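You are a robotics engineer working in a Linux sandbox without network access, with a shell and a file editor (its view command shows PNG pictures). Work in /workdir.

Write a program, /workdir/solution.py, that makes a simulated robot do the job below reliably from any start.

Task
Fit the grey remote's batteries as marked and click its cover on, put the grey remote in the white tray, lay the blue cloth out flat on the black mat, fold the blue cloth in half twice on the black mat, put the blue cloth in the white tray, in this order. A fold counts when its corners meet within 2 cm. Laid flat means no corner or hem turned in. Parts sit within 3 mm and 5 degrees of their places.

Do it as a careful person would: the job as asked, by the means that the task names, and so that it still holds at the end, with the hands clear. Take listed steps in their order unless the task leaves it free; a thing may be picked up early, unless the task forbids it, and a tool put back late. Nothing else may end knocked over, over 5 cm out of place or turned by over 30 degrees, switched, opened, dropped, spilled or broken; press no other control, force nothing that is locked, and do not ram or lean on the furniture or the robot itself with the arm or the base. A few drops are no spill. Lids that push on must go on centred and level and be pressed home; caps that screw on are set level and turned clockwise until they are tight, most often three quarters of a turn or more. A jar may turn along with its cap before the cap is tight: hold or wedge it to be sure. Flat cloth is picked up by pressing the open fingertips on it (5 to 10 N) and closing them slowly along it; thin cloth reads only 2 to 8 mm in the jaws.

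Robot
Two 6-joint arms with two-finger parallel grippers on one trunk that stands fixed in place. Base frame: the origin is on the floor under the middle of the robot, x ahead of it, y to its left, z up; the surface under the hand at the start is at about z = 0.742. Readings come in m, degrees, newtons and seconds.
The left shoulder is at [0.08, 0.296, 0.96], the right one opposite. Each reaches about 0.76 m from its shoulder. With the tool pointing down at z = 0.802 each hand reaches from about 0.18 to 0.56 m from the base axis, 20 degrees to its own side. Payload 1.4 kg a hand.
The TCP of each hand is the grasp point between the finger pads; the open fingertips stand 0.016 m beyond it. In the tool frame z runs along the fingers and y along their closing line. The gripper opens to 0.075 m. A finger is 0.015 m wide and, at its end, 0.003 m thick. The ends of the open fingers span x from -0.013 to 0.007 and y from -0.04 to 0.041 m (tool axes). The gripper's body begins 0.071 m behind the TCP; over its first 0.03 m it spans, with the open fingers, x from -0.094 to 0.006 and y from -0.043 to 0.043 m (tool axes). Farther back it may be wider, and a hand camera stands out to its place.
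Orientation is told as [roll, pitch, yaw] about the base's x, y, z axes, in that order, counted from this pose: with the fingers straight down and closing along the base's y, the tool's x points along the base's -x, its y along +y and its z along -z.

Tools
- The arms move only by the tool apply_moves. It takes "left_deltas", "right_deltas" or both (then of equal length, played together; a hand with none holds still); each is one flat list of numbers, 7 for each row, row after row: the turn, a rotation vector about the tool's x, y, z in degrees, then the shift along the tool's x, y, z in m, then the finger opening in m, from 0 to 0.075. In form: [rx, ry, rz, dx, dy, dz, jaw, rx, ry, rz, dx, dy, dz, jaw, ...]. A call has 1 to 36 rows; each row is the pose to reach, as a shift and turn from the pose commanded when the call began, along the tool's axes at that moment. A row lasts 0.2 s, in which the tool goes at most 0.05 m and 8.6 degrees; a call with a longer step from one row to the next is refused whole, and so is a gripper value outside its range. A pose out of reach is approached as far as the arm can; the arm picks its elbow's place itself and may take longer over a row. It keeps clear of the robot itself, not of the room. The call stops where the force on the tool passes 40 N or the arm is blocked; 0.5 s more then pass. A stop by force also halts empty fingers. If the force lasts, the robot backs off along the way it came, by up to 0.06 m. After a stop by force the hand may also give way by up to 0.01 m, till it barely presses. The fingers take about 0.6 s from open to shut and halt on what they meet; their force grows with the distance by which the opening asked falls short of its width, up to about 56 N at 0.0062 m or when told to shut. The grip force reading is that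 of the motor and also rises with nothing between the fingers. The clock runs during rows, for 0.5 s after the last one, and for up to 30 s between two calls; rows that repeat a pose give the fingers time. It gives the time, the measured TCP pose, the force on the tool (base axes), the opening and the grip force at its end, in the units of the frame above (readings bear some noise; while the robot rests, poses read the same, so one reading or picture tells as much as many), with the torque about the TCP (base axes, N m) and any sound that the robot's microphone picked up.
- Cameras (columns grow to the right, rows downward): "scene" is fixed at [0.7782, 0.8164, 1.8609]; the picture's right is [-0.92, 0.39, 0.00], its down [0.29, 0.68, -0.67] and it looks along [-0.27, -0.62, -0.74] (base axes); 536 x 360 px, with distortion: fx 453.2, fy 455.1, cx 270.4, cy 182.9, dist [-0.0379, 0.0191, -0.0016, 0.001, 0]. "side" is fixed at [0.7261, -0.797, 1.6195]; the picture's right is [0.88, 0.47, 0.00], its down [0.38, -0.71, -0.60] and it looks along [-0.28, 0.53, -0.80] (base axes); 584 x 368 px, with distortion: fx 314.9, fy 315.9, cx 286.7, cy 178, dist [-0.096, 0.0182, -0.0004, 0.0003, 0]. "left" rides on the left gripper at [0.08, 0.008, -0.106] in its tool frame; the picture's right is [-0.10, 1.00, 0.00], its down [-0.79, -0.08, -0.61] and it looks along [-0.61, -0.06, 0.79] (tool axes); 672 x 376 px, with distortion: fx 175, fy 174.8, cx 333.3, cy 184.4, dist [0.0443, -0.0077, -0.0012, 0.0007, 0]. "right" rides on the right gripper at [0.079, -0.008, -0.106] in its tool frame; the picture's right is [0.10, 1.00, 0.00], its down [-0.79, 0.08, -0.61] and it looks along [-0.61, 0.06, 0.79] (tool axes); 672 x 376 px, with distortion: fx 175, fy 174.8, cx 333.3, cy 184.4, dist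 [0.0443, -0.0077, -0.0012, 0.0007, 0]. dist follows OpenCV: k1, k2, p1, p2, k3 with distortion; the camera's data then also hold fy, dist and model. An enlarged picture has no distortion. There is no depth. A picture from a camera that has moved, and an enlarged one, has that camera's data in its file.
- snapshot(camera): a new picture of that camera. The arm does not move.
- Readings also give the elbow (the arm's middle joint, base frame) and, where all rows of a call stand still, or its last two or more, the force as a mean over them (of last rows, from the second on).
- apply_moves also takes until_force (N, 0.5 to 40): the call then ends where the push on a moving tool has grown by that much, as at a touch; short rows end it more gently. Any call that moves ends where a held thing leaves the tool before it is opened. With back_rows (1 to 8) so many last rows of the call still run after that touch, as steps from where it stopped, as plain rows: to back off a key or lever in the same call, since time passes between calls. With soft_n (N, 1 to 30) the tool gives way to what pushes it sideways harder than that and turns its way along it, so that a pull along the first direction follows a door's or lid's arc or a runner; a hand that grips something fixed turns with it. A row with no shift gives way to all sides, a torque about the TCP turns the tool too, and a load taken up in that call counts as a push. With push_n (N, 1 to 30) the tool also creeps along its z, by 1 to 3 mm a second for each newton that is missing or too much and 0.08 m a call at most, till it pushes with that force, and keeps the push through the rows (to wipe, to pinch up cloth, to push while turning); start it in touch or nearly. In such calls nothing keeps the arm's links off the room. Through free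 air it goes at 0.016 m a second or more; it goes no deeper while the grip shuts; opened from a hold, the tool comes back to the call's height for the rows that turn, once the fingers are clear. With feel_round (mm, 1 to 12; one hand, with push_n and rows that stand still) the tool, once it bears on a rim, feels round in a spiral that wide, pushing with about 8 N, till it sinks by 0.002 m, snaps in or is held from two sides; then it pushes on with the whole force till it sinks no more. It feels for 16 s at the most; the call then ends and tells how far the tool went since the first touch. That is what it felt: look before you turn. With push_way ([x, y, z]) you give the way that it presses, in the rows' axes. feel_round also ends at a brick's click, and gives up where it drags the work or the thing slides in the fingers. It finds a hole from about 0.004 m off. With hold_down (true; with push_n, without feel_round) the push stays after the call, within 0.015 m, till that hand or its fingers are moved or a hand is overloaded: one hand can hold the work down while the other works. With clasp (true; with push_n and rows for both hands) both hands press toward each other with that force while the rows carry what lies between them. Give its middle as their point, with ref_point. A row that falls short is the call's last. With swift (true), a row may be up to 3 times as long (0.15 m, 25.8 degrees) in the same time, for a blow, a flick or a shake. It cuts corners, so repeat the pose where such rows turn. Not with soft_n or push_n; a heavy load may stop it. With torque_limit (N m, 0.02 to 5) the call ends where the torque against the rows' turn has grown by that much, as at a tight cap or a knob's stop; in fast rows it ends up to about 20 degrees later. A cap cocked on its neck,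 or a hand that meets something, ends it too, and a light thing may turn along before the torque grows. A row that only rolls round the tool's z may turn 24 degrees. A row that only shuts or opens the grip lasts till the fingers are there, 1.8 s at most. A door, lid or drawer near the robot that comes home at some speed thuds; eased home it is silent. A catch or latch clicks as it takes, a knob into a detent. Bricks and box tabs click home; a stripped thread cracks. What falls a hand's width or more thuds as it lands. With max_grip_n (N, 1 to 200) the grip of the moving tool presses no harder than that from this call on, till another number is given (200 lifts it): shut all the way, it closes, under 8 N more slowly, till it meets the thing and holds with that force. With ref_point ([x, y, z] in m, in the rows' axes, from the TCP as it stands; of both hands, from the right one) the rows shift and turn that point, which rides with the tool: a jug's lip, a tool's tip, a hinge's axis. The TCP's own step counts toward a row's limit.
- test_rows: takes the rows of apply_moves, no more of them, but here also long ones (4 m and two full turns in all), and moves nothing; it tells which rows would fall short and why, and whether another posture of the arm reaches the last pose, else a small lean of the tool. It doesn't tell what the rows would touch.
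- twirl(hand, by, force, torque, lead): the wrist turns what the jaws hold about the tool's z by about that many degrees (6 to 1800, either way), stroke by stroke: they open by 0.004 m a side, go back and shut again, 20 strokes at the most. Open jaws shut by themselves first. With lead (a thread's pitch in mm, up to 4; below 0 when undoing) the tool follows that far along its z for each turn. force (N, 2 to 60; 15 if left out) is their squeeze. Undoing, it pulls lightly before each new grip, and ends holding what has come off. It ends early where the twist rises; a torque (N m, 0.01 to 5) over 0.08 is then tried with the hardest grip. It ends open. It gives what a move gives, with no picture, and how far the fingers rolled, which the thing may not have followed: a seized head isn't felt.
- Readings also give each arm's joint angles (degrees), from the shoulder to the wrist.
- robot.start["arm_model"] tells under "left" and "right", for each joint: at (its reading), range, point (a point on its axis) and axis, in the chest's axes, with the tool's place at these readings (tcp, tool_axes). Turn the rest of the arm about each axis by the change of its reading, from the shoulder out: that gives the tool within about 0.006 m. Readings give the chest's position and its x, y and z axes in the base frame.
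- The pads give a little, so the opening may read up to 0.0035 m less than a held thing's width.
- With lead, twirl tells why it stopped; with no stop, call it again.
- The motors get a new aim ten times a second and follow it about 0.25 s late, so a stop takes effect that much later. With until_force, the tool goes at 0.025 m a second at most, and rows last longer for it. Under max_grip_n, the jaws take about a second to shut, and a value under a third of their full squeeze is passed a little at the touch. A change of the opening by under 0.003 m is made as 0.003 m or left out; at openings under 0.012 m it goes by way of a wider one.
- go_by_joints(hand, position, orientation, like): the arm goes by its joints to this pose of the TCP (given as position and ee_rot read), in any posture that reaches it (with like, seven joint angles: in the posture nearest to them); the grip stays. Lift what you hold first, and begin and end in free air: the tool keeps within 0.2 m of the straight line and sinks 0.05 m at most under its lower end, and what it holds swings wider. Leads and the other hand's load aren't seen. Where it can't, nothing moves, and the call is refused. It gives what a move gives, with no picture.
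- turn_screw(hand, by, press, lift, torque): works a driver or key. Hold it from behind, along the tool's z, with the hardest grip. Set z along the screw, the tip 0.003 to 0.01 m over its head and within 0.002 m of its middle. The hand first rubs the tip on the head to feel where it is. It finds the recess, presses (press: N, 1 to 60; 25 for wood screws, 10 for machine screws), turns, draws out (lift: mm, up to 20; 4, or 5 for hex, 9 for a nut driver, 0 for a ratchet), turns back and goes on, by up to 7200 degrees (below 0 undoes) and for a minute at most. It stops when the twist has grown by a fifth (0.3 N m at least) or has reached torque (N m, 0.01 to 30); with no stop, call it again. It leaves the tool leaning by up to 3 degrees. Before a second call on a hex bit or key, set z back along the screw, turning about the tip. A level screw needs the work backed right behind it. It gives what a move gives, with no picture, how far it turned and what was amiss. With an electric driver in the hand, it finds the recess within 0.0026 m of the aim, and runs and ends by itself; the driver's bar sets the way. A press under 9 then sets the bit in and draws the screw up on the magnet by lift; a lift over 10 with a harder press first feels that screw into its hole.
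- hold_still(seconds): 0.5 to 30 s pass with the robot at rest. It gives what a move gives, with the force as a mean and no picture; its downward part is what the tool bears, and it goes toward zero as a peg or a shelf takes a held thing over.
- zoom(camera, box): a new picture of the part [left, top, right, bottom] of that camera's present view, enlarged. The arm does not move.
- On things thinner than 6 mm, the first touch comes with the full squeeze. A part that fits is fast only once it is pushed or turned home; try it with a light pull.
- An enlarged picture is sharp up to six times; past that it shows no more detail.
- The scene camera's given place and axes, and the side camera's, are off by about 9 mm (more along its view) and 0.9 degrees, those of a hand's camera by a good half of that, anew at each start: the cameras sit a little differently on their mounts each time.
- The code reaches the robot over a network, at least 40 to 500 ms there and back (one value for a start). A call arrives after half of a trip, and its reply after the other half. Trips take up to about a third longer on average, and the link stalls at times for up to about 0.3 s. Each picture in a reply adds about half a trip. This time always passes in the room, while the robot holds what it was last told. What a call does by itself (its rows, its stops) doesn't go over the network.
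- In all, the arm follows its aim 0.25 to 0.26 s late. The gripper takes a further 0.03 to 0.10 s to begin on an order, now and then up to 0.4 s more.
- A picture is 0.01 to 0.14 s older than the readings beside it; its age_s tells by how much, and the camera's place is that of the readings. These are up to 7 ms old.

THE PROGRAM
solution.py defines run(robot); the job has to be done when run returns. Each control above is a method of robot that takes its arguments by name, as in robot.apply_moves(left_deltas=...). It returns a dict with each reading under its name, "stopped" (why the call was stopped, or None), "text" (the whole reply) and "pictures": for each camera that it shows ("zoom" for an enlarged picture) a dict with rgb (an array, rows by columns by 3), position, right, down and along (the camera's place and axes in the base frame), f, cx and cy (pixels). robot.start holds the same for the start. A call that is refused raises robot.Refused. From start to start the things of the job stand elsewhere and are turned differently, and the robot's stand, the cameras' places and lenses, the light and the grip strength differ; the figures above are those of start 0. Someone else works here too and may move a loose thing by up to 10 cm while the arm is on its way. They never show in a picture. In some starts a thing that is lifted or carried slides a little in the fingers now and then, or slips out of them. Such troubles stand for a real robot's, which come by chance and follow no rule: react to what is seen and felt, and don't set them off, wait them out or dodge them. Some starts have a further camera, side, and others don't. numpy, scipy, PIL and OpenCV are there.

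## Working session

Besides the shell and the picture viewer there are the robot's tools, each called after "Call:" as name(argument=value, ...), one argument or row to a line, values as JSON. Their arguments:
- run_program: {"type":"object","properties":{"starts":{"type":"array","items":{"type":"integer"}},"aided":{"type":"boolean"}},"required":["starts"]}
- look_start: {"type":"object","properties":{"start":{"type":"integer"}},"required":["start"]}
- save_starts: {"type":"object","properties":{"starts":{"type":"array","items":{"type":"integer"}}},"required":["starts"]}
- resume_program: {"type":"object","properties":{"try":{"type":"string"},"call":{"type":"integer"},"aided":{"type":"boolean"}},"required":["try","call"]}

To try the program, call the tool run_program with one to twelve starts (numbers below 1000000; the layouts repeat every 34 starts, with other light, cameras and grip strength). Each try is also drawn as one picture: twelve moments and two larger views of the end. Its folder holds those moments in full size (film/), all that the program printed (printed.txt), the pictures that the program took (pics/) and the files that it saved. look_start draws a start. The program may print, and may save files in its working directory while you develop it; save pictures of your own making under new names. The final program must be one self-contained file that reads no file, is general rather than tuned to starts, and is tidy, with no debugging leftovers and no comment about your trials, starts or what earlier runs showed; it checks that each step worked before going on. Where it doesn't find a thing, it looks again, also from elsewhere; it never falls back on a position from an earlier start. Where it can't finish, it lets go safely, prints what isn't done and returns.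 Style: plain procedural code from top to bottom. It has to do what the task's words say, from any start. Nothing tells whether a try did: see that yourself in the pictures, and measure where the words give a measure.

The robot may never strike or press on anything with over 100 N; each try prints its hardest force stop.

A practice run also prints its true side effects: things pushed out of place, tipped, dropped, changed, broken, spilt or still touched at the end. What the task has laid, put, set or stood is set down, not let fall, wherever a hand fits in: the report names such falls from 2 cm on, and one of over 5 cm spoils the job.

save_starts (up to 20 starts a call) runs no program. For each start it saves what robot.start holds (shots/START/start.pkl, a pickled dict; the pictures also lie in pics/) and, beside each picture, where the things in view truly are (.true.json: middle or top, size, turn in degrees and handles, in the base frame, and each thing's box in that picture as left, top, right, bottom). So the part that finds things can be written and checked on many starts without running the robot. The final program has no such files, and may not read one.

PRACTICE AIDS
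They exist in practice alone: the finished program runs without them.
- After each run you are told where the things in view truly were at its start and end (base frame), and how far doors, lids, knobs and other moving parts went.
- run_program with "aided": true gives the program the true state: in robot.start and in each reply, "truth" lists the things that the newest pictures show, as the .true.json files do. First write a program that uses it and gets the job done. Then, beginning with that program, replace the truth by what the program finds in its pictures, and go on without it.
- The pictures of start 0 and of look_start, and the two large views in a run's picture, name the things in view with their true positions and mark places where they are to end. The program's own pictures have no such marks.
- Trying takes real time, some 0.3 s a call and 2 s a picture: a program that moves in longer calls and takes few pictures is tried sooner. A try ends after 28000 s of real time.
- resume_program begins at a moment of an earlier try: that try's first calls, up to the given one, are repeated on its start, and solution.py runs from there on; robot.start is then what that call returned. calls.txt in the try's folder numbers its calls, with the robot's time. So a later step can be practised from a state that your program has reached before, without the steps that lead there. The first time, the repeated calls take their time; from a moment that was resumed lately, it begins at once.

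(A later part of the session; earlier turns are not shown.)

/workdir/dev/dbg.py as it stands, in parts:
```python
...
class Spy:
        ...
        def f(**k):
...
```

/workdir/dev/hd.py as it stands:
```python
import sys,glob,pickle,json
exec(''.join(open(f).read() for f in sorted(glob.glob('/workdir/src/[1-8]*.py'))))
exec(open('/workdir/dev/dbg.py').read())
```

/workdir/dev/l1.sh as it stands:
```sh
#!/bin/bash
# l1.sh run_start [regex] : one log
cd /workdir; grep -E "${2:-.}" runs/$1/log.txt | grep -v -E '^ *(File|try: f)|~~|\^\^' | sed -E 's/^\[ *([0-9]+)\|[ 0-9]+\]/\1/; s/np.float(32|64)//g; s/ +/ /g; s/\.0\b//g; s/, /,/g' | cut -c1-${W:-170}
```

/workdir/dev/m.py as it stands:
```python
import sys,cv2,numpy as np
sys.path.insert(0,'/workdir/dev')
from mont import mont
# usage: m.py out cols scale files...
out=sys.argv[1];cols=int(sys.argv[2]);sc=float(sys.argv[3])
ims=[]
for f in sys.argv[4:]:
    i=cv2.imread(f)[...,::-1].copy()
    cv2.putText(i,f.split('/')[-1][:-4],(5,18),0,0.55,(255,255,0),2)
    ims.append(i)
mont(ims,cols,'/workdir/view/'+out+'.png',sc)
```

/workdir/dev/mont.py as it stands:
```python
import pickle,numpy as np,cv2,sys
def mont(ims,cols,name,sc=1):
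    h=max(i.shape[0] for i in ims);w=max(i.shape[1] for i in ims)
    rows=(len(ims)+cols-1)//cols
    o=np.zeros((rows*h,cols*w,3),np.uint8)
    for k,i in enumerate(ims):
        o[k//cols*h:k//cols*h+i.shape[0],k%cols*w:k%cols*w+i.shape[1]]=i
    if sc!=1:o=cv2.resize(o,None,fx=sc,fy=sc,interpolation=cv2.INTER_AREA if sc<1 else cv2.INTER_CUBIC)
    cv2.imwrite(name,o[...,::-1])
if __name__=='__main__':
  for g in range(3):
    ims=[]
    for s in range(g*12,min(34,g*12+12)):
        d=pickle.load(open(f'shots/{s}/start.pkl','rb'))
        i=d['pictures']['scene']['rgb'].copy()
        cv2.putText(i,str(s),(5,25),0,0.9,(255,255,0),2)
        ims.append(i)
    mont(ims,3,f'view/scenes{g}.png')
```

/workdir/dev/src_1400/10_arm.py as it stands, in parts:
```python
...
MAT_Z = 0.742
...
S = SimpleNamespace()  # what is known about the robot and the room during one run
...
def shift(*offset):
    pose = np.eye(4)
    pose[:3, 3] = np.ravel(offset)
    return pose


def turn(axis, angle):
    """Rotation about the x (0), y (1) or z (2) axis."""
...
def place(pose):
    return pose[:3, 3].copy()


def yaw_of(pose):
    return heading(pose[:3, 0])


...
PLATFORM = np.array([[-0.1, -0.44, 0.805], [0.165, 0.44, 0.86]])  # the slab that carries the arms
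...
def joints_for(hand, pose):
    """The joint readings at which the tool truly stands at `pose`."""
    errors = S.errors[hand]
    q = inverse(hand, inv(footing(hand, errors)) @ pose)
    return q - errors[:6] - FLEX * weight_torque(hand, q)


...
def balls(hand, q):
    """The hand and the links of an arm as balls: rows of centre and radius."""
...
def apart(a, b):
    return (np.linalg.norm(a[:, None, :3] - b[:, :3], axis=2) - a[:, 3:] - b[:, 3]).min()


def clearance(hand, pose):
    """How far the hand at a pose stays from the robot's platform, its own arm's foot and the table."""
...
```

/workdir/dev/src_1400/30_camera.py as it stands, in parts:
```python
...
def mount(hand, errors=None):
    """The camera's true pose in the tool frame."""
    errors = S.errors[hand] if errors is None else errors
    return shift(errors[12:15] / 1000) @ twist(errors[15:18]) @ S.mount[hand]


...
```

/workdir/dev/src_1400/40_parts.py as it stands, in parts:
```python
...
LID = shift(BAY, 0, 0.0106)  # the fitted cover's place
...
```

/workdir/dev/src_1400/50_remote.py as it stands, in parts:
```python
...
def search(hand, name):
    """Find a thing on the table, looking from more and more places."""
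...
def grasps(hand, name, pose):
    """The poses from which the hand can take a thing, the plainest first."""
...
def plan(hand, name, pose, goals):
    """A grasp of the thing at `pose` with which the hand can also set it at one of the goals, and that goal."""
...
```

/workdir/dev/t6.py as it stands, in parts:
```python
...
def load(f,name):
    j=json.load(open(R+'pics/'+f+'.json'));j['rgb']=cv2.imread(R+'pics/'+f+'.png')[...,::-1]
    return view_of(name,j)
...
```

```bash
cd /workdir; R=runs/106_start35; python3 dev/m.py a 3 0.75 $R/f04.png $R/f05.png $R/f06.png $R/f15.png $R/f16.png $R/f17.png $R/f18.png $R/f19.png $R/f20.png; ls runs/106_start46/f*.png | wc -l; dev/l1.sh 106_start46 'tray |fit |again|slid|over' | cat -n | sed -n '24,36p'
```

```text
67
    24	281 fitted cover [-3.9 0.6 5. ] [ 4.5 0.7 11.1] 0.95 False
    25	293 fit remote [0.71,0.71]
    26	293 fitted cover [-3.8 0.5 5.1] [ 4.4 0.6 11.2] 0.96 False
    27	293 MISHAP the cover is not home
    28	309 slid [-0.5 -1.1 4.2]
    29	320 fit cover [0.97]
    30	326 again [ 0. 0.1 -1. ] 0.96
    31	338 over remote [ 0.4 -0.8 -1.5] 0.79 held [ 0.2 -1.1 19.5] 0.77
    32	342 slid [ 0.3 -0.5 9.1] [-3,5.3,0.3]
    33	357 fit remote [0.41,0.74]
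    34	357 fitted cover [ 0.1 -0. -0.6] [0.1 0.3 0.8] 0.98 True
    35	369 fit remote [0.43,0.7]
    36	369 fitted cover [ 0.1 0. -0.7] [0.1 0.3 0.8] 0.98 True
```

View /workdir/view/a.png

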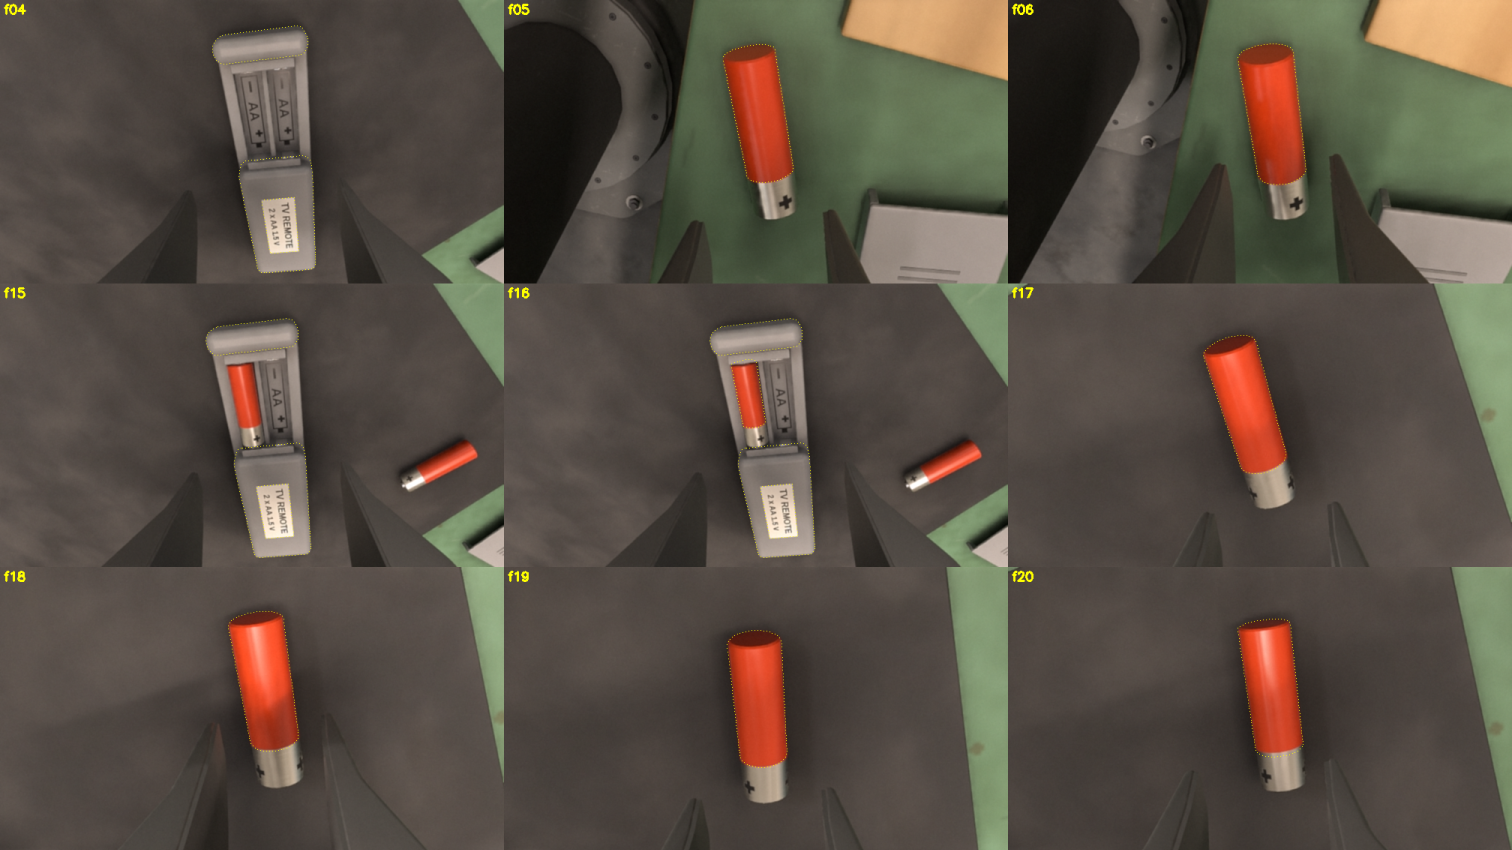

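```bash
cd /workdir; dev/l1.sh 106_start35 'at grasp' | cut -c1-60; cat > dev/t14.py <<'E'
exec(open('/workdir/dev/hd.py').read())
import re
for r in sys.argv[1:]:
    fs=[f for f in sorted(glob.glob('/workdir/runs/%s/f*.view'%r)) if pickle.load(open(f,'rb'))[1][0][1]=='tray']
    print(' '.join(f[:-5]+'.png' for f in fs[:2]))
E
F=$(python3 dev/t14.py 106_start46 106_start52 106_start50); python3 dev/m.py a 2 1 $F; ls runs/106_start52/pics | wc -l; for s in 45 50 51 53 54 55 56 57; do echo $s; dev/l1.sh 106_start$s '\] +tray ' | cut -c1-70; done
```

```text
102 at grasp left p [0.3576 0.2874 0.7638] err [-0.1 -0.5 0.
151 at grasp left p [0.2192 0.2756 0.7622] err [-1.1 0.3 1.7
196 at grasp left p [0.2675 0.4856 0.762 ] err [ 0.4 -0.3 -0
269 at grasp left p [0.2838 0.1127 0.7658] err [0.5 0.9 0.5]
317 at grasp left p [0.2817 0.1144 0.7672] err [-0.4 0.5 -1.
359 at grasp left p [0.2825 0.1141 0.7694] err [1.2 0.1 0.7]
400 at grasp left p [0.283 0.1144 0.7686] err [0.8 0.2 0.5] 
439 at grasp left p [0.2828 0.1139 0.7674] err [-0.2 -0.3 0.
482 at grasp left p [0.2845 0.1247 0.7685] err [ 0.4 -0.4 -0
522 at grasp left p [0.2846 0.1252 0.7689] err [0.7 0.2 0.2]
562 at grasp left p [0.2854 0.1251 0.7696] err [1.6 0. 0.9] 
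414
45
451 tray [ 0.4804 -0.5281 0.7412] 174.82340980085274 0.621052631578947
485 tray [ 0.4802 -0.5277 0.7412] 174.83012754910052 0.697183098591549
525 tray [ 0.4753 -0.5265 0.7412] 174.5853976816001 0.5590062111801242
539 tray [ 0.4776 -0.5298 0.7447] 174.76343168242187 0.561872909698996
1287 tray [ 0.4779 -0.5271 0.7408] 174.43906734485924 0.56020942408376
50
288 tray [ 0.3726 -0.5002 0.7408] -0.7638783728187805 0.61783439490445
309 tray [ 0.3707 -0.4983 0.7396] 178.99267725929226 0.694444444444444
317 tray [ 0.3721 -0.4994 0.7418] 179.2205113184298 0.6295180722891566
1645 tray [ 0.3712 -0.4986 0.7399] -0.9045751043635221 0.6555023923444
51
279 tray [ 0.4799 -0.4338 0.7411] 170.89262333899495 0.822222222222222
299 tray [ 0.4796 -0.4338 0.741 ] 171.10975163531506 0.735294117647058
312 tray [ 0.4806 -0.4366 0.7416] 171.25628172342303 0.720588235294117
53
358 tray [ 0.4362 -0.4662 0.7407] 0.267246907867643 0.6060606060606061
383 tray [ 0.4365 -0.4668 0.7405] 179.91410615496048 0.538205980066445
394 tray [ 0.436 -0.4676 0.7429] 0.2105574438082463 0.5930599369085173
54
321 tray [ 0.4605 -0.4667 0.741 ] 14.56885377763694 0.5830618892508144
344 tray [ 0.4613 -0.4679 0.7409] 14.632881028177302 0.609609609609609
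354 tray [ 0.4613 -0.4701 0.7423] -165.29399671013198 0.61708860759493
1759 tray [ 0.4607 -0.4686 0.7433] -165.80214872189157 0.5940594059405
55
341 tray [ 0.4088 -0.4813 0.7442] 1.5660337832149567 0.546075085324232
365 tray [ 0.4099 -0.4814 0.743 ] -179.07173073831848 0.51127819548872
374 tray [ 0.41 -0.4803 0.7431] -178.40968595363725 0.4730538922155688
56
304 tray [ 0.5083 -0.4689 0.7404] 165.72046901651996 0.757679180887372
326 tray [ 0.5096 -0.4694 0.7398] 165.35813694560758 0.594594594594594
336 tray [ 0.5076 -0.471 0.7438] 165.5877021025877 0.6751592356687898
970 tray [ 0.5083 -0.4684 0.7393] 165.68533095525873 0.783410138248848
57
327 tray [ 0.441 -0.3133 0.741 ] 1.363258300873734 0.7553648068669528
345 tray [ 0.4411 -0.3126 0.7405] 1.3504881980297567 0.625899280575539
358 tray [ 0.4427 -0.3174 0.7418] -177.9923904143565 0.618374558303886
1353 tray [ 0.4421 -0.3161 0.7416] 1.6616781520593351 0.61309523809523
```

View /workdir/view/a.png

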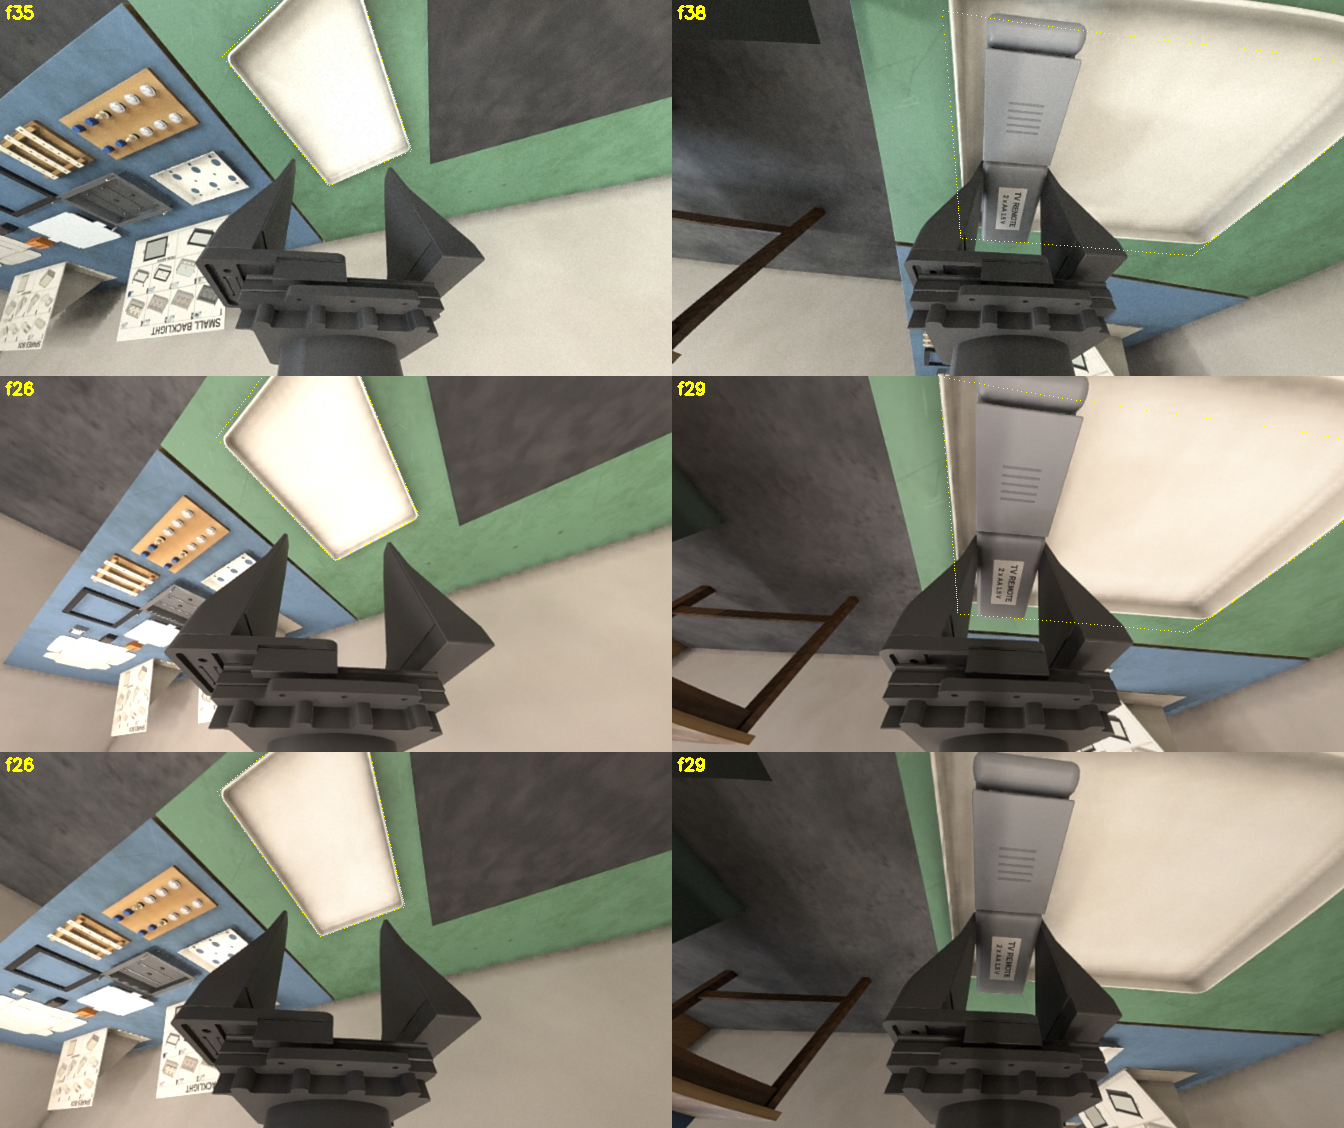

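```bash
cd /workdir; cat > dev/t13.py <<'E'
exec(open('/workdir/dev/hd.py').read())
S.__dict__.update(pickle.load(open('/workdir/runs/106_start39/cal.pkl','rb')))
fs=sorted(glob.glob('/workdir/runs/106_start39/f*.view'))
v,t=pickle.load(open(fs[-1],'rb'));pose=t[0][0];print(t[0][1],place(pose),yaw_of(pose))
S.place['remote']=shift(.357,.025,MAT_Z)@turn(2,47+180)
goals=[S.place['remote']@g for g in (LID,LID@turn(2,180))]
g,_=plan('left','cover',pose,goals);print('plan',np.round(joints_for('left',g)))
for g in islice(grasps('left','cover',pose),12):
    q=joints_for('left',g);body,links=balls('left',q)
    platform = np.linalg.norm(body[:, :3] - np.clip(body[:, :3], *PLATFORM), axis=1) - body[:, 3]
    print(np.round(q),[round(clearance('left',shift(0,0,u)@g)*1000) for u in(0,.02,.04)],'plat',round(platform.min()*1000),platform.argmin(),'links',round(apart(body,links[:10])*1000),np.round(place(g@mount('left')),3))
E
OMP_NUM_THREADS=1 python3 dev/t13.py; grep -l "robot's body" runs/1*/log.txt runs/0[4-9]*/log.txt | tr '\n' ' '
```

```text
cover [0.2467 0.2158 0.7381] 71.8835065488222
plan [ 31.  13. 150.  18.  90. -75.]
[ 31.  13. 150.  18.  90. -75.] [14, 14, 21] plat 14 0 links 104 [0.279 0.285 0.863]
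[  7.  13. 150.  18.  90.  81.] [34, 42, 45] plat 41 6 links 104 [0.214 0.152 0.865]
[ 36.  15. 149.  19.  96. -70.] [11, 11, 15] plat 11 0 links 108 [0.275 0.272 0.871]
[  2.  16. 149.  19.  84.  76.] [28, 45, 47] plat 44 6 links 109 [0.218 0.164 0.873]
[ 26.  11. 151.  19.  84. -80.] [17, 19, 28] plat 17 0 links 100 [0.283 0.296 0.855]
[ 12.  11. 151.  19.  96.  86.] [35, 39, 43] plat 38 12 links 100 [0.21  0.14  0.858]
[ 41.  18. 147.  21. 101. -65.] [8, 9, 10] plat 8 1 links 112 [0.271 0.259 0.877]
[ -3.  19. 147.  20.  79.  71.] [23, 42, 49] plat 47 6 links 112 [0.223 0.178 0.879]
[ 20.  10. 151.  20.  78. -85.] [20, 24, 33] plat 20 0 links 98 [0.287 0.307 0.846]
[ 17.  11. 151.  20. 102.  92.] [32, 36, 41] plat 32 12 links 98 [0.207 0.129 0.849]
[ -7.  23. 144.  22.  74.  66.] [17, 36, 50] plat 50 6 links 117 [0.227 0.191 0.883]
[ 15.  11. 151.  21.  72. -91.] [24, 30, 35] plat 24 0 links 99 [0.29  0.317 0.835]
runs/106_start39/log.txt 
```

```bash
cd /workdir; for s in 45 50 54 56 57; do echo "== $s"; awk '/STATE fold0/{p=1} p' runs/106_start$s/log.txt > /tmp/l.txt; grep -E 'STATE|MISHAP|draped|bottom|placed|off|misses|miss |stroked|slid|now|taken|splayed|blocked|nip' /tmp/l.txt | sed -E 's/^\[ *([0-9]+)\|[ 0-9]+\]/\1/; s/np.float(32|64)//g; s/ +/ /g; s/\.0\b//g; s/, /,/g; s/open [0-9.]+ //; s/[()]//g' | cut -c1-150 | tail -48; done | head -150
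```

```text
== 45
910 STATE fold0_562 call 562
934 nip left 0.04 gap 0.002 in -2 up -3 [0.4,0.6,1.2,1.7,0.1,0.6]
957 nip right 0.04 gap 0.0022 in 4 up -1 [0.4,2.5,3.4,4.2,5,4.7]
957 taken [[650,29,1],[370,15,49],[360,-243,35],[641,-284,1]] top 49 d [259,284,286,313,399,406]
976 draped [[362,34,9],[438,15,95],[437,-249,84],[360,-277,12]] top 95 d [109,116,264,302,311,313]
976 bottom [[360,31],[357,-273]] [0.029 0.035]
980 placed [[361,35,8],[370,15,35],[387,-246,33],[361,-276,15]] top 35 d [35,44,262,283,292,311]
984 off [[359,35,1],[344,23,4],[345,-263,14],[359,-278,11]] top 18 d [19,21,286,299,301,313]
1047 misses {'left': [-23,12],'right': [-15,-5]}
1058 slid left [23. 12.] rest [-0. 1.]
1060 slid [[360,35,6],[361,33,10],[341,-274,13],[358,-280,5]] top 18 d [5,20,308,310,313,315]
1072 slid right [15. 0.] rest [-2. 2.]
1075 slid [[360,35,4],[358,31,10],[353,-275,14],[358,-280,5]] top 19 d [7,11,306,310,311,315]
1083 misses {'left': [-0,-2],'right': [-2,-3]}
1087 now [[360,35,4],[358,31,10],[353,-275,14],[358,-280,5]] top 19 d [7,11,306,310,311,315]
1087 STATE fold1_674 call 674
1117 nip right 0.04 gap 0.0022 in 0 up -1 [2.3,1.6,1.3,3.8,-0.8,1.8]
1117 taken [[361,30,9],[375,5,41],[350,-274,14],[358,-280,5]] top 41 d [13,43,281,288,304,310]
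1129 MISHAP a layer stayed behind
1136 now [[359,30,6],[353,26,16],[349,-274,13],[358,-280,5]] top 19 d [12,13,300,304,306,310]
1165 nip right 0.04 gap 0.0028 in 3 up -1 [1.9,2.5,3.5,3.6,-2.3,1.6]
1165 taken [[365,12,20],[358,-7,48],[348,-274,13],[358,-280,5]] top 48 d [14,35,269,276,287,292]
1175 placed [[363,-221,30],[354,-254,35],[349,-274,14],[358,-280,6]] top 44 d [13,29,35,39,57,64]
1196 off [[363,-246,25],[349,-276,11],[347,-276,10],[358,-281,4]] top 43 d [2,12,13,36,37,41]
1205 stroked [[366,-273,10],[348,-276,11],[347,-276,10],[358,-281,3]] top 43 d [1,13,14,14,18,19]
1215 stroked [[363,-268,9],[354,-277,10],[349,-277,10],[358,-281,3]] top 28 d [5,9,12,13,15,17]
1226 stroked [[358,-267,8],[354,-282,9],[350,-281,8],[358,-281,4]] top 28 d [4,6,9,15,16,16]
1238 miss [1. 2.]
1242 now [[358,-267,7],[354,-282,9],[350,-281,8],[358,-281,4]] top 29 d [4,6,9,14,16,16]
1242 STATE fold2_791 call 791
1277 nip right 0.075 gap 0.0048 in 0 up -3 [0,0,0,0,0,0,0,0,0,0,0,0]
1277 taken [[365,-265,53],[358,-270,44],[356,-274,36],[367,-268,36]] top 53 d [9,12,12,13,17,21]
1295 placed [[437,-585,49],[429,-591,38],[426,-593,31],[435,-591,27]] top 49 d [8,10,13,15,23,23]
1299 off [[435,-594,38],[435,-603,24],[419,-592,18],[429,-598,7]] top 42 d [16,17,19,20,26,32]
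1310 splayed [[426,-583,24],[414,-587,17],[409,-581,15],[420,-588,5]] top 34 d [8,13,14,16,19,21]
1314 STATE end call 848
== 50
1341 STATE fold0_924 call 924
1362 nip left 0.04 gap 0.0022 in 1 up -2 [1.2,0.6,1.7,1.3,1.3,1.6]
1380 nip right 0.04 gap 0.0019 in 0 up -2 [1.3,2.5,3.9,3.9,2.6,2.1]
1380 taken [[334,-250,27],[608,-254,6],[617,48,6],[341,33,20]] top 41 d [275,277,283,302,392,412]
1398 draped [[406,-252,73],[341,-253,5],[331,52,1],[407,34,62]] top 85 d [94,99,286,300,305,322]
1398 bottom [[332,51],[343,-253]] [0.032 0.031]
1401 placed [[368,-247,21],[341,-253,5],[331,52,1],[366,35,9]] top 33 d [32,40,282,289,302,305]
1405 off [[358,-250,5],[341,-253,7],[331,53,1],[333,44,3]] top 29 d [9,17,295,297,304,306]
1463 misses {'left': [-7,-5],'right': [-10,-2]}
1473 slid right [10. 0.] rest [1. 1.]
1476 slid [[344,-258,17],[341,-256,2],[330,53,1],[326,40,3]] top 22 d [14,15,296,299,309,312]
1485 slid left [7. 0.] rest [ 1. -0.]
1488 slid [[344,-258,17],[341,-256,2],[330,53,1],[329,40,3]] top 22 d [13,15,296,299,309,312]
1495 misses {'left': [-3,-2],'right': [0,-5]}
1499 now [[344,-258,17],[341,-256,2],[330,53,1],[329,40,3]] top 22 d [13,15,296,299,309,312]
1499 STATE fold1_1040 call 1040
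1522 nip right 0.04 gap 0.0027 in 1 up -3 [1.3,1.4,1.3,2,1.8,2.6]
1522 taken [[343,-257,16],[340,-256,2],[339,26,29],[342,21,41]] top 41 d [13,14,279,280,283,283]
1530 placed [[342,-258,16],[340,-256,2],[349,-223,32],[350,-235,34]] top 58 d [12,14,30,39,40,45]
1550 off [[339,-259,11],[340,-258,1],[341,-244,14],[334,-255,12]] top 31 d [6,10,13,13,15,19]
1558 stroked [[339,-259,12],[340,-258,1],[338,-250,18],[333,-254,14]] top 26 d [8,8,11,11,15,19]
1567 stroked [[339,-259,12],[340,-258,1],[343,-247,17],[334,-254,14]] top 18 d [7,11,12,14,15,20]
1576 stroked [[338,-261,9],[340,-258,1],[338,-255,14],[333,-257,10]] top 20 d [6,7,8,9,11,13]
1586 miss [-8. -3.]
1595 slid right [8. 3.] rest [ 4. -0.]
1598 slid [[338,-261,9],[340,-258,1],[341,-255,15],[333,-256,12]] top 20 d [8,9,9,9,13,14]
1602 miss [-4. -2.]
1605 now [[338,-261,9],[340,-258,1],[341,-255,15],[333,-256,12]] top 20 d [8,9,9,9,13,14]
1605 STATE fold2_1129 call 1129
1638 nip right 0.075 gap 0.0051 in 0 up -4 [0,0,0,0,0,0,0,0,0,0,0,0]
1638 taken [[352,-245,40],[342,-252,27],[347,-248,60],[345,-252,41]] top 60 d [10,14,18,20,21,34]
1652 placed [[339,-559,39],[329,-564,27],[336,-561,60],[332,-564,40]] top 60 d [9,13,16,21,21,34]
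1655 off [[339,-570,20],[323,-571,3],[323,-566,32],[325,-568,16]] top 36 d [13,15,16,20,23,29]
1666 splayed [[356,-582,15],[331,-582,3],[335,-576,25],[335,-579,16]] top 25 d [9,14,21,23,24,28]
1670 STATE end call 1186
== 54
1418 STATE fold0_912 call 912
1440 nip left 0.04 gap 0.002 in 1 up -4 [0.6,1,0.7,0.7,4.5,3.1]
1461 nip right 0.04 gap 0.0022 in -1 up -1 [1.3,1.9,2.2,3.6,0.2,1.2]
1461 taken [[361,88,34],[622,61,1],[610,-236,1],[332,-192,25]] top 34 d [264,283,283,297,386,410]
1480 draped [[406,84,80],[339,64,15],[335,-233,6],[405,-205,72]] top 80 d [96,100,282,289,297,334]
1480 bottom [[337,75],[335,-231]] [0.032 0.03 ]
1484 placed [[356,63,21],[339,64,15],[335,-233,6],[355,-226,18]] top 31 d [18,25,289,290,297,298]
1492 off [[337,64,25],[339,63,8],[335,-234,1],[332,-227,1]] top 25 d [8,17,290,292,297,299]
1553 misses {'left': [-22,9],'right': [-13,-0]}
1565 slid left [22. 8.] rest [1. 0.]
1568 slid [[335,77,9],[326,74,15],[335,-233,6],[318,-223,3]] top 21 d [11,20,297,300,307,310]
1579 slid right [13. -0.] rest [3. 2.]
1582 slid [[335,78,9],[326,74,15],[335,-233,6],[321,-225,8]] top 21 d [12,16,299,303,307,311]
1592 misses {'left': [-2,-6],'right': [-3,2]}
1596 misses {'left': [-3,-6],'right': [-5,2]}
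1600 now [[335,78,9],[326,74,15],[335,-233,6],[321,-225,8]] top 21 d [12,16,299,303,307,311]
1600 STATE fold1_1033 call 1033
1629 nip right 0.04 gap 0.0032 in 2 up -2 [2.9,2.4,3.1,2.9,3.2,2.5]
1629 taken [[348,47,37],[325,59,19],[335,-233,6],[321,-225,7]] top 37 d [16,31,276,283,284,293]
1638 placed [[343,-199,36],[322,-175,33],[335,-233,6],[321,-223,10]] top 44 d [18,31,42,47,53,65]
1657 off [[330,-225,22],[317,-203,27],[335,-233,6],[321,-225,7]] top 31 d [16,17,19,27,30,41]
1666 stroked [[328,-230,9],[322,-215,4],[334,-233,5],[318,-231,8]] top 33 d [8,10,16,17,17,22]
1676 stroked [[334,-230,9],[325,-217,2],[334,-234,3],[326,-234,8]] top 27 d [7,9,9,17,18,19]
1685 stroked [[330,-233,7],[315,-218,1],[334,-234,3],[327,-235,7]] top 23 d [4,6,8,22,22,25]
1696 miss [-14. 4.]
1709 slid right [14. -4.] rest [1. 2.]
1712 slid [[339,-238,7],[325,-224,1],[334,-234,2],[327,-236,6]] top 24 d [8,8,12,13,13,21]
1715 miss [-4. -4.]
1719 now [[339,-238,7],[325,-224,1],[334,-234,2],[327,-236,6]] top 24 d [8,8,12,13,13,21]
1719 STATE fold2_1123 call 1123
1750 nip right 0.075 gap 0.0047 in 0 up -3 [0,0,0,0,0,0,0,0,0,0,0,0]
1750 taken [[339,-221,30],[335,-225,36],[336,-222,26],[334,-222,35]] top 46 d [3,5,7,8,9,10]
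1768 placed [[445,-536,30],[441,-542,36],[442,-538,26],[440,-539,35]] top 50 d [3,5,8,9,9,11]
1775 off [[442,-545,21],[437,-542,13],[451,-537,16],[439,-548,15]] top 42 d [7,7,10,13,15,16]
1791 splayed [[458,-557,11],[444,-550,3],[470,-541,11],[454,-560,8]] top 33 d [6,15,18,20,25,29]
1795 STATE end call 1180
== 56
646 STATE fold0_424 call 424
670 nip left 0.04 gap 0.0023 in 0 up -5 [1.4,1.4,1.8,2.4,2.1,2.3]
692 nip right 0.04 gap 0.0018 in 1 up -1 [0.7,1.7,2.3,1.3,1.2,1.6]
692 taken [[629,100,13],[344,42,25],[380,-220,35],[656,-210,7]] top 35 d [265,278,292,311,401,407]
711 draped [[361,115,1],[426,71,68],[438,-196,80],[352,-199,1]] top 80 d [103,117,267,288,314,330]
711 bottom [[362,113],[355,-198]] [0.031 0.032]
715 placed [[361,115,1],[377,88,4],[376,-178,26],[352,-199,1]] top 31 d [32,41,267,288,294,314]
719 off [[361,115,1],[361,97,3],[367,-175,31],[352,-199,1]] top 31 d [18,41,273,292,296,314]
780 misses {'left': [-19,15],'right': [-16,-1]}
791 slid left [19. 14.] rest [0. 1.]
794 slid [[361,115,1],[362,110,3],[337,-193,10],[352,-200,1]] top 18 d [5,19,304,309,310,315]
806 slid right [16. -0.] rest [-2. 1.]
808 slid [[361,115,1],[362,110,3],[353,-194,14],[352,-200,1]] top 18 d [5,14,304,309,310,315]
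817 misses {'left': [-2,-2],'right': [-1,4]}
820 now [[361,115,1],[362,110,3],[353,-194,14],[352,-200,1]] top 18 d [5,14,304,309,310,315]
820 STATE fold1_538 call 538
850 nip right 0.04 gap 0.0039 in 3 up -1 [2.3,2.7,3.3,3.2,1.9,4.7]
850 taken [[378,89,30],[378,89,35],[351,-191,13],[352,-199,1]] top 42 d [5,14,282,282,291,291]
859 placed [[371,-160,32],[373,-160,37],[349,-193,13],[352,-198,1]] top 44 d [5,13,44,48,53,57]
884 off [[356,-186,19],[355,-191,19],[348,-193,13],[352,-198,1]] top 37 d [5,9,12,14,20,22]
893 stroked [[351,-191,10],[350,-200,11],[347,-195,8],[352,-198,1]] top 32 d [6,7,9,9,10,11]
903 stroked [[362,-193,12],[356,-201,10],[347,-195,8],[352,-198,1]] top 20 d [9,10,10,11,16,16]
912 stroked [[353,-195,8],[355,-204,10],[347,-196,5],[352,-198,1]] top 20 d [7,7,8,9,11,12]
923 miss [-4. 0.]
927 now [[353,-195,8],[355,-204,10],[347,-196,5],[352,-198,1]] top 21 d [7,7,8,9,11,12]
927 STATE fold2_615 call 615
961 nip right 0.075 gap 0.0048 in 0 up -3 [0,0,0,0,0,0,0,0,0,0,0,0]
961 taken [[361,-190,49],[360,-191,38],[367,-182,44],[355,-196,26]] top 49 d [11,11,13,14,25,26]
978 placed [[454,-526,46],[453,-527,35],[462,-519,40],[449,-528,13]] top 46 d [11,12,13,22,31,33]
982 off [[453,-534,40],[450,-532,23],[451,-518,25],[441,-538,3]] top 40 d [14,17,22,23,31,39]
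993 splayed [[459,-546,26],[458,-551,16],[461,-528,19],[448,-554,3]] top 27 d [11,17,19,23,27,33]
996 STATE end call 672
== 57
1018 STATE fold0_689 call 689
1040 nip left 0.04 gap 0.002 in 1 up -2 [0.7,1.1,2.8,2.6,3.1,2.8]
1062 nip right 0.04 gap 0.0022 in 1 up -1 [0.8,0.7,2.5,3,3.4,3.2]
1062 taken [[644,161,8],[366,146,46],[337,-132,15],[625,-139,1]] top 46 d [281,281,288,301,388,425]
1080 draped [[330,165,1],[405,133,91],[397,-148,62],[331,-140,12]] top 91 d [83,121,283,294,305,325]
1080 bottom [[332,164],[332,-140]] [0.032 0.032]
```

```bash
cd /workdir; cat > dev/l2.sh <<'E'
#!/bin/bash
# spreading log
cd /workdir; awk '/STATE stowed/{p=1} /STATE fold0/{if(!ALL){print; exit}} p' runs/$1/log.txt | grep -E 'SURVEY|flaws|pair|draw out|MISHAP|STOP|MEET|cannot|  now|span|toward' | sed -E 's/^\[ *([0-9]+)\|[ 0-9]+\]/\1/; s/np.float(32|64)//g; s/ +/ /g; s/\.0\b//g; s/, /,/g; s/\. / /g; s/\.\]/]/g' | python3 -c "
import sys,re
o=''
for l in sys.stdin:
    t,l=l.rstrip().split(' ',1)
    if l.startswith('SURVEY'): print(o);o=t+' S'+l.split()[1]+' '+l.split()[3]
    elif l.startswith('now'): m=re.search(r'open (\S+) top (\d+) d (.*)',l);o+=' (%s %s%s)'%(m[1],m[2],' '+m[3] if float(m[1])>.85 else '')
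    elif l.startswith('pair'): o+=' P'+l.split()[1]
    elif l.startswith('toward'): o+=' t'+l.split()[1]
    elif l.startswith('span'): o+=' '+l.split()[1][1:]
    else: o+=' |'+l[:75].replace('flaws ','').replace('sides ','').replace('slack ','<')
print(o)"
E
chmod +x dev/l2.sh; for s in 45 50 51 54 56 57; do echo "== $s"; dev/l2.sh 106_start$s; done
```

```text
== 45

548 S1 0.26 (0.24 57)
548 S2 0.22
601 S3 0.28 (0.31 65) P1.94 |MISHAP the cloth has moved
614 S4 0.28 (0.31 65) P1.71 .311 t1
697 S5 0.73 (0.73 27) P1.12 .274 t-1
778 S6 1.00 (0.96 19 [289,291,301,309,401,439]) |[15 2 12 4] 5 [303 308 312 310] <9 |>> 487 MEET |MISHAP the right hand was stopped on the cloth
802 S7 0.99 (0.96 19 [289,291,301,309,401,439]) |[15 2 11 4] 5 [303 309 311 310] <10 P1.08 .263 t1
879 S8 1.03 (0.98 12 [302,306,310,313,429,442]) |[ 1 2 12 4] 4 [311 311 308 319] <10
910 S9 1.03 (0.99 10 [304,312,313,314,438,442]) |[2 3 9 3] 2 [309 313 310 320] <10
== 50

325 S1 0.25 (0.26 59)
325 S2 0.25
370 S3 0.24 (0.27 62) P2.03 .137 t1
443 S4 0.24 (0.27 69) P3.39 |MISHAP the cloth has moved
503 S5 0.45 (0.46 37) P0.58 .3 t1
575 S6 0.46 (0.47 35) P2.64 .247 t-1
645 S7 0.87 (0.84 29) P1.25 .25 t1
712 S8 0.95 (0.92 27 [278,293,304,305,416,417]) |[13 -3 13 12] 7 [318 294 282 311] <9
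786 S9 0.99 (0.95 21 [288,307,311,312,428,434]) |[12 -4 1 4] 4 [317 306 287 317] <10
814 S10 0.99 (0.95 21 [288,307,311,312,428,434]) |[13 -4 0 4] 5 [317 306 287 317] <10 P0.58 .259 t1
884 S11 0.99 (0.95 15 [291,298,310,312,426,430]) |[13 4 2 6] 5 [322 301 296 314] <10
913 S12 0.99 (0.96 15 [296,298,312,312,430,431]) |[10 5 2 6] 3 [322 301 296 313] <11 P0.48 .259 t1
983 S13 0.98 (0.95 17 [291,299,308,310,421,433]) |[12 2 4 7] 8 [311 304 291 314] <12
1011 S14 0.99 (0.96 17 [298,298,310,311,428,432]) |[11 1 3 7] 9 [321 307 290 312] <12 P0.75 |STOP stopped in row 1 (left hand): the arm was blocked; the commanded pose  |STOP stopped in row 3 (left hand): the arm was blocked; the commanded pose  |STOP stopped in row 3 (left hand): the arm was blocked; the commanded pose  |STOP stopped in row 3 (left hand): the arm was blocked; the commanded pose  |STOP stopped in row 4 (left hand): the arm was blocked; the commanded pose  |STOP stopped in row 3 (left hand): the arm was blocked; the commanded pose  .248 t-1
1090 S15 1.02 (0.98 16 [289,300,307,311,416,437]) |[13 9 7 7] 6 [320 315 300 314] <13
1145 S16 1.03 (0.99 16 [290,305,311,312,419,442]) |[12 3 7 7] 6 [321 318 300 314] <13 P0 .258 t1
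1216 S17 0.99 (0.95 16 [298,299,299,312,426,428]) |[ 7 -3 9 9] 7 [317 302 293 314] <14 |STOP stopped in row 5 (left hand): the arm was blocked; the commanded pose 
1270 S18 1.00 (0.96 15 [298,305,306,312,428,436]) |[6 0 6 6] 7 [315 305 297 318] <14 P0.27 .257 t1
1341 S19 1.00 (0.96 15 [300,302,306,311,426,436]) |[ 7 -4 4 10] 5 [318 303 299 316] <15
== 51

321 S1 0.26 (0.27 57)
321 S2 0.26
371 S3 0.27 (0.3 57) P2.14 .239 t1
454 S4 0.39 (0.4 48) P3.47 .378 t1
531 S5 0.34 (0.36 31) P3.58 .258 t-1
603 S6 0.93 (0.89 28 [264,287,294,304,377,431]) |[ 4 20 -15 13] 10 [317 311 273 293] <9
652 S7 0.97 (0.93 28 [286,300,311,313,425,429]) |[ 2 25 -25 14] 56 [326 332 284 283] <10 P0.17 .264 t1
721 S8 0.99 (0.96 19 [289,302,302,311,420,431]) |[ 1 11 6 7] 4 [290 311 310 317] <10
749 S9 1.00 (0.98 17 [289,310,311,313,431,434]) |[ 0 10 3 7] 5 [288 313 321 313] <10 P-0.13 .268 t1
817 S10 1.01 (0.97 17 [298,306,309,312,429,436]) |[-4 14 5 9] 4 [292 316 317 317] <11
868 S11 1.02 (0.98 17 [302,310,311,313,436,438]) |[-5 13 4 8] 4 [296 315 322 317] <12 P0.15 .266 t1
934 S12 0.99 (0.95 29 [287,293,296,313,412,427]) |[ 6 18 5 7] 8 [294 315 306 316] <12
962 S13 1.00 (0.97 17 [285,303,306,314,420,433]) |[3 7 2 9] 12 [296 309 313 315] <13
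989 S14 0.99 (0.96 17 [288,304,305,312,418,436]) |[ 7 11 4 7] 11 [298 309 313 315] <13
== 54

362 S1 0.18 (0.2 101)
362 S2 0.17
411 S3 0.15 (0.19 65) P3.35 |MISHAP the cloth is not where it was
475 S4 0.30 (0.33 47) P2.89 .21 t1
558 S5 0.88 (0.86 29 [266,285,286,298,383,418]) |[ 19 16 -25 22] 63 [318 287 296 269] <9 P2.13 .226 t1
635 S6 0.96 (0.94 19 [277,304,305,313,417,431]) |[ 8 -5 9 7] 7 [302 296 290 322] <10
690 S7 0.96 (0.95 16 [300,308,308,313,425,444]) |[ 0 -10 3 2] 12 [305 308 282 312] <10 P0.16 .262 t1
768 S8 1.00 (0.96 16 [305,305,313,316,433,443]) |[ 0 -5 3 3] 6 [309 309 296 316] <10 P-0.03 .264 t1
843 S9 1.00 (0.96 17 [304,307,311,316,433,443]) |[ 5 -6 4 2] 7 [312 310 295 315] <11 P0.29 .268 t1
918 S10 1.00 (0.95 16 [307,307,310,318,434,444]) |[ 2 -3 3 3] 6 [310 313 296 316] <12 P0.97 .26 t-1
994 S11 1.01 (0.98 16 [297,298,313,314,422,442]) |[ 6 -0 7 13] 11 [297 313 316 319] <12
1024 S12 1.02 (0.98 16 [291,294,315,317,420,439]) |[ 6 1 4 10] 13 [302 315 312 314] <13 P0.5 .275 t1
1098 S13 0.98 (0.95 17 [290,306,307,311,423,436]) |[ 2 -1 7 6] 5 [302 308 291 317] <13 P0.19 .259 t1
1176 S14 0.96 (0.94 17 [288,308,308,309,423,435]) |[-1 -1 9 8] 8 [298 300 294 318] <14
1231 S15 0.98 (0.95 17 [295,312,312,313,428,443]) |[-6 -1 3 4] 9 [298 307 293 316] <14 P1.37 .243 t-1
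1364 S16 1.03 (0.99 19 [290,302,314,316,423,440]) |[ 1 3 8 18] 4 [308 313 316 317] <15
1418 S17 1.03 (0.99 10 [295,297,315,315,419,444]) |[ 2 3 -0 11] 2 [313 314 311 314] <15
== 56

346 S1 0.21 (0.31 56)
346 S2 0.29
398 S3 0.21 (0.25 53) P2.24 .279 t1
486 S4 0.51 (0.52 38) P1.94 .265 t1
568 S5 0.87 (0.85 28) P1.38 |STOP stopped in row 3 (left hand): the arm was blocked; the commanded pose  .254 t-1
646 S6 1.03 (0.99 14 [300,308,311,313,428,442]) |[8 9 4 7] 5 [315 308 315 316] <9
== 57

366 S1 0.26 (0.27 64)
366 S2 0.25
411 S3 0.25 (0.28 50) P2.18 .256 t1
496 S4 0.55 (0.54 41) P0.22 .261 t-1
568 S5 0.95 (0.92 27 [289,296,303,315,416,434]) |[ 7 6 1 -9] 11 [301 290 320 290] <9 P0.54 |>> 395 MEET |>> 407 MEET |>> 412 MEET |MISHAP the right hand was stopped on its way |>> 414 MEET
624 S6 0.98 (0.95 23 [303,303,309,315,435,435]) |[ 3 6 1 -9] 9 [300 310 320 290] <10 P0.03 .26 t1
692 S7 1.01 (0.97 22 [289,306,312,316,420,445]) |[7 9 4 3] 8 [324 309 297 318] <10
721 S8 1.02 (0.97 16 [300,313,314,317,439,441]) |[ 6 -4 1 4] 7 [322 311 297 316] <10 P0.09 .267 t1
791 S9 1.03 (0.99 15 [293,304,314,316,424,443]) |[7 9 1 3] 9 [321 313 306 314] <11
819 S10 1.02 (0.98 15 [287,301,314,316,424,436]) |[7 1 1 3] 7 [320 310 299 316] <12 P-0.15 .263 t1
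892 S11 1.01 (0.97 16 [290,298,311,315,422,436]) |[12 3 3 3] 5 [319 311 297 315] <12
921 S12 1.02 (0.98 16 [290,306,315,315,422,444]) |[8 3 3 2] 5 [323 313 296 315] <13 P1.09 |STOP stopped in row 3 (right hand): the arm was blocked; the commanded pose .265 t-1
1018 S13 1.02 (0.98 13 [301,306,307,311,423,443]) |[3 6 6 3] 3 [311 312 312 311] <13
```

```bash
cd /workdir; for s in 53 55; do echo "== $s"; dev/l2.sh 106_start$s; done; python3 dev/m.py a 9 0.46 runs/106_start53/s0*.png runs/106_start55/s0*.png
```

```text
== 53

405 S1 0.23 (0.24 61)
405 S2 0.22
461 S3 0.22 (0.23 62) P2.51 |>> 325 MEET |>> 329 MEET .337 t1
596 S4 0.40 (0.41 39) P2.21 .257 t-1
687 S5 0.77 (0.74 35) P0.46 .274 t1
780 S6 0.90 (0.87 35 [251,304,306,312,411,417]) |[ 1 -6 0 17] 14 [310 295 259 314] <9
814 S7 0.92 (0.89 34 [254,305,310,313,410,424]) |[ 7 -3 -5 12] 27 [316 303 261 303] <10
848 S8 0.92 (0.89 33 [254,309,313,313,410,429]) |[ 6 0 -10 10] 39 [318 307 261 300] <10 P0.28 .265 t1
932 S9 0.94 (0.91 17 [291,304,305,307,427,427]) |[-14 -4 4 15] 5 [286 299 294 317] <10
965 S10 0.94 (0.92 17 [294,304,307,311,427,433]) |[-16 -2 3 10] 5 [286 299 296 316] <11
1000 S11 0.95 (0.92 17 [294,304,307,311,427,433]) |[-15 -3 3 9] 5 [287 299 295 317] <12 P-0.1 .266 t1
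1089 S12 0.86 (0.84 27) P1.46 |MISHAP the cloth is not where it was
1105 S13 0.86 (0.84 27) P1.44 .249 t-1
1199 S14 0.96 (0.92 23 [267,294,300,315,412,419]) |[ 2 6 11 -1] 8 [284 314 298 311] <12
1234 S15 0.97 (0.94 16 [268,298,303,316,409,429]) |[3 5 3 4] 7 [292 314 303 307] <13 P0.4 .272 t1
1321 S16 0.96 (0.94 28 [295,299,303,313,420,435]) |[-2 13 5 3] 6 [297 311 285 321] <13
1357 S17 0.95 (0.94 17 [289,294,302,313,423,424]) |[-4 2 2 5] 7 [290 304 295 316] <14 P0.59 .258 t1
1448 S18 0.94 (0.91 26 [277,303,305,315,418,430]) |[-2 -1 3 9] 7 [294 287 294 322] <14
1481 S19 0.94 (0.92 25 [278,303,305,316,418,431]) |[-3 -0 3 11] 7 [294 287 293 323] <15 P0.87 |MISHAP the cloth has moved
1498 S20 0.94 (0.92 25 [278,303,305,316,418,431]) |[-1 0 3 10] 7 [294 286 294 324] <15
1532 S21 0.94 (0.92 25 [280,303,305,314,417,433]) |[-5 -1 3 11] 8 [295 287 292 325] <16 P-0.04 .254 t1
1617 S22 0.77 (0.75 49) P2.25 .183 t-1
1706 S23 0.90 (0.87 32 [253,256,303,304,365,419]) |[ 9 11 27 -13] 59 [276 302 335 267] <16 P0.37 .268 t1
1794 S24 0.97 (0.94 16 [296,297,305,313,425,432]) |[-7 7 7 3] 6 [285 311 300 319] <16 P0.57 .266 t1
1881 S25 0.97 (0.95 17 [287,297,311,311,424,430]) |[-3 6 5 5] 4 [287 312 302 317] <16 P0.26 .265 t1
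1966 S26 0.95 (0.92 17 [284,300,312,313,427,429]) |[-10 1 6 7] 8 [285 303 299 317] <16 |draw out right 4 -19 -1.76
2016 S27 0.48 (0.48 40) P2.48 .344 t1
== 55

382 S1 0.25 (0.25 68)
382 S2 0.22
434 S3 0.18 (0.22 75) P2.81 |MISHAP the cloth has moved
448 S4 0.19 (0.23 73) P2.29 |MISHAP the cloth is not where it was
509 S5 0.27 (0.32 37) P1.75 |>> 371 MEET |>> 388 MEET .181 t1
607 S6 0.28 (0.33 39) P2.5 .262 t-1
690 S7 0.95 (0.98 16 [297,307,312,314,434,436]) |[4 1 1 8] 10 [303 310 289 302] <9 P0.16 .269 t1
762 S8 0.93 (0.96 18 [295,295,302,313,416,436]) |[ 9 6 12 1] 12 [294 315 278 310] <10
817 S9 0.92 (0.95 16 [286,290,297,312,410,428]) |[12 11 13 0] 14 [288 301 289 310] <10 P0.97 |STOP stopped in row 1 (right hand): the arm was blocked; the commanded pose .268 t-1
895 S10 0.96 (0.97 15 [295,299,308,308,422,433]) |[ 6 3 -0 6] 11 [306 310 286 307] <10 P-0.03 .265 t1
970 S11 0.93 (0.98 17 [292,295,301,309,414,432]) |[ 4 9 13 1] 11 [284 310 290 312] <11
1029 S12 0.92 (0.95 17 [288,289,298,309,414,422]) |[ 7 11 14 5] 10 [283 299 287 318] <12 P0.82 |MISHAP the cloth could not be pinched
1067 S13 0.92 (0.94 17 [287,289,294,296,405,420]) |[ 8 12 11 10] 11 [286 300 288 316] <12
1175 S14 0.94 (0.96 15 [286,291,293,297,396,428]) |[15 8 9 7] 11 [297 306 286 312] <13 P1.05 |MISHAP the cloth could not be pinched
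1216 S15 0.95 (0.98 14 [287,297,298,298,403,431]) |[6 7 9 9] 12 [300 307 287 314] <13
1271 S16 0.96 (0.98 12 [289,293,299,300,401,433]) |[ 7 10 6 4] 11 [299 312 286 311] <14 P1.64 .269 t-1
1348 S17 0.96 (0.97 15 [291,296,304,309,424,425]) |[ 6 4 -0 4] 10 [302 311 289 307] <14 P-0.24 .269 t1
1421 S18 0.94 (0.98 17 [291,291,293,307,406,429]) |[ 7 11 11 3] 10 [284 312 293 312] <15
1479 S19 0.94 (0.96 17 [291,292,297,308,413,427]) |[ 7 13 13 4] 11 [284 304 295 318] <15 P1.01 .264 t1
1553 S20 0.95 (0.98 18 [293,293,295,305,405,433]) |[ 9 12 11 5] 11 [290 312 290 314] <16
1637 S21 0.94 (0.97 18 [289,292,296,305,406,429]) |[12 8 12 6] 15 [289 301 292 316] <16 |draw out left 2 -22 -1.51
1689 S22 0.44 (0.48 41) P1.28 .243 t1
1763 S23 0.59 (0.62 41) P2.16 .244 t-1
1843 S24 0.89 (0.91 18 [279,282,284,293,400,404]) |[ 7 2 16 -1] 12 [286 284 294 300] <16
```

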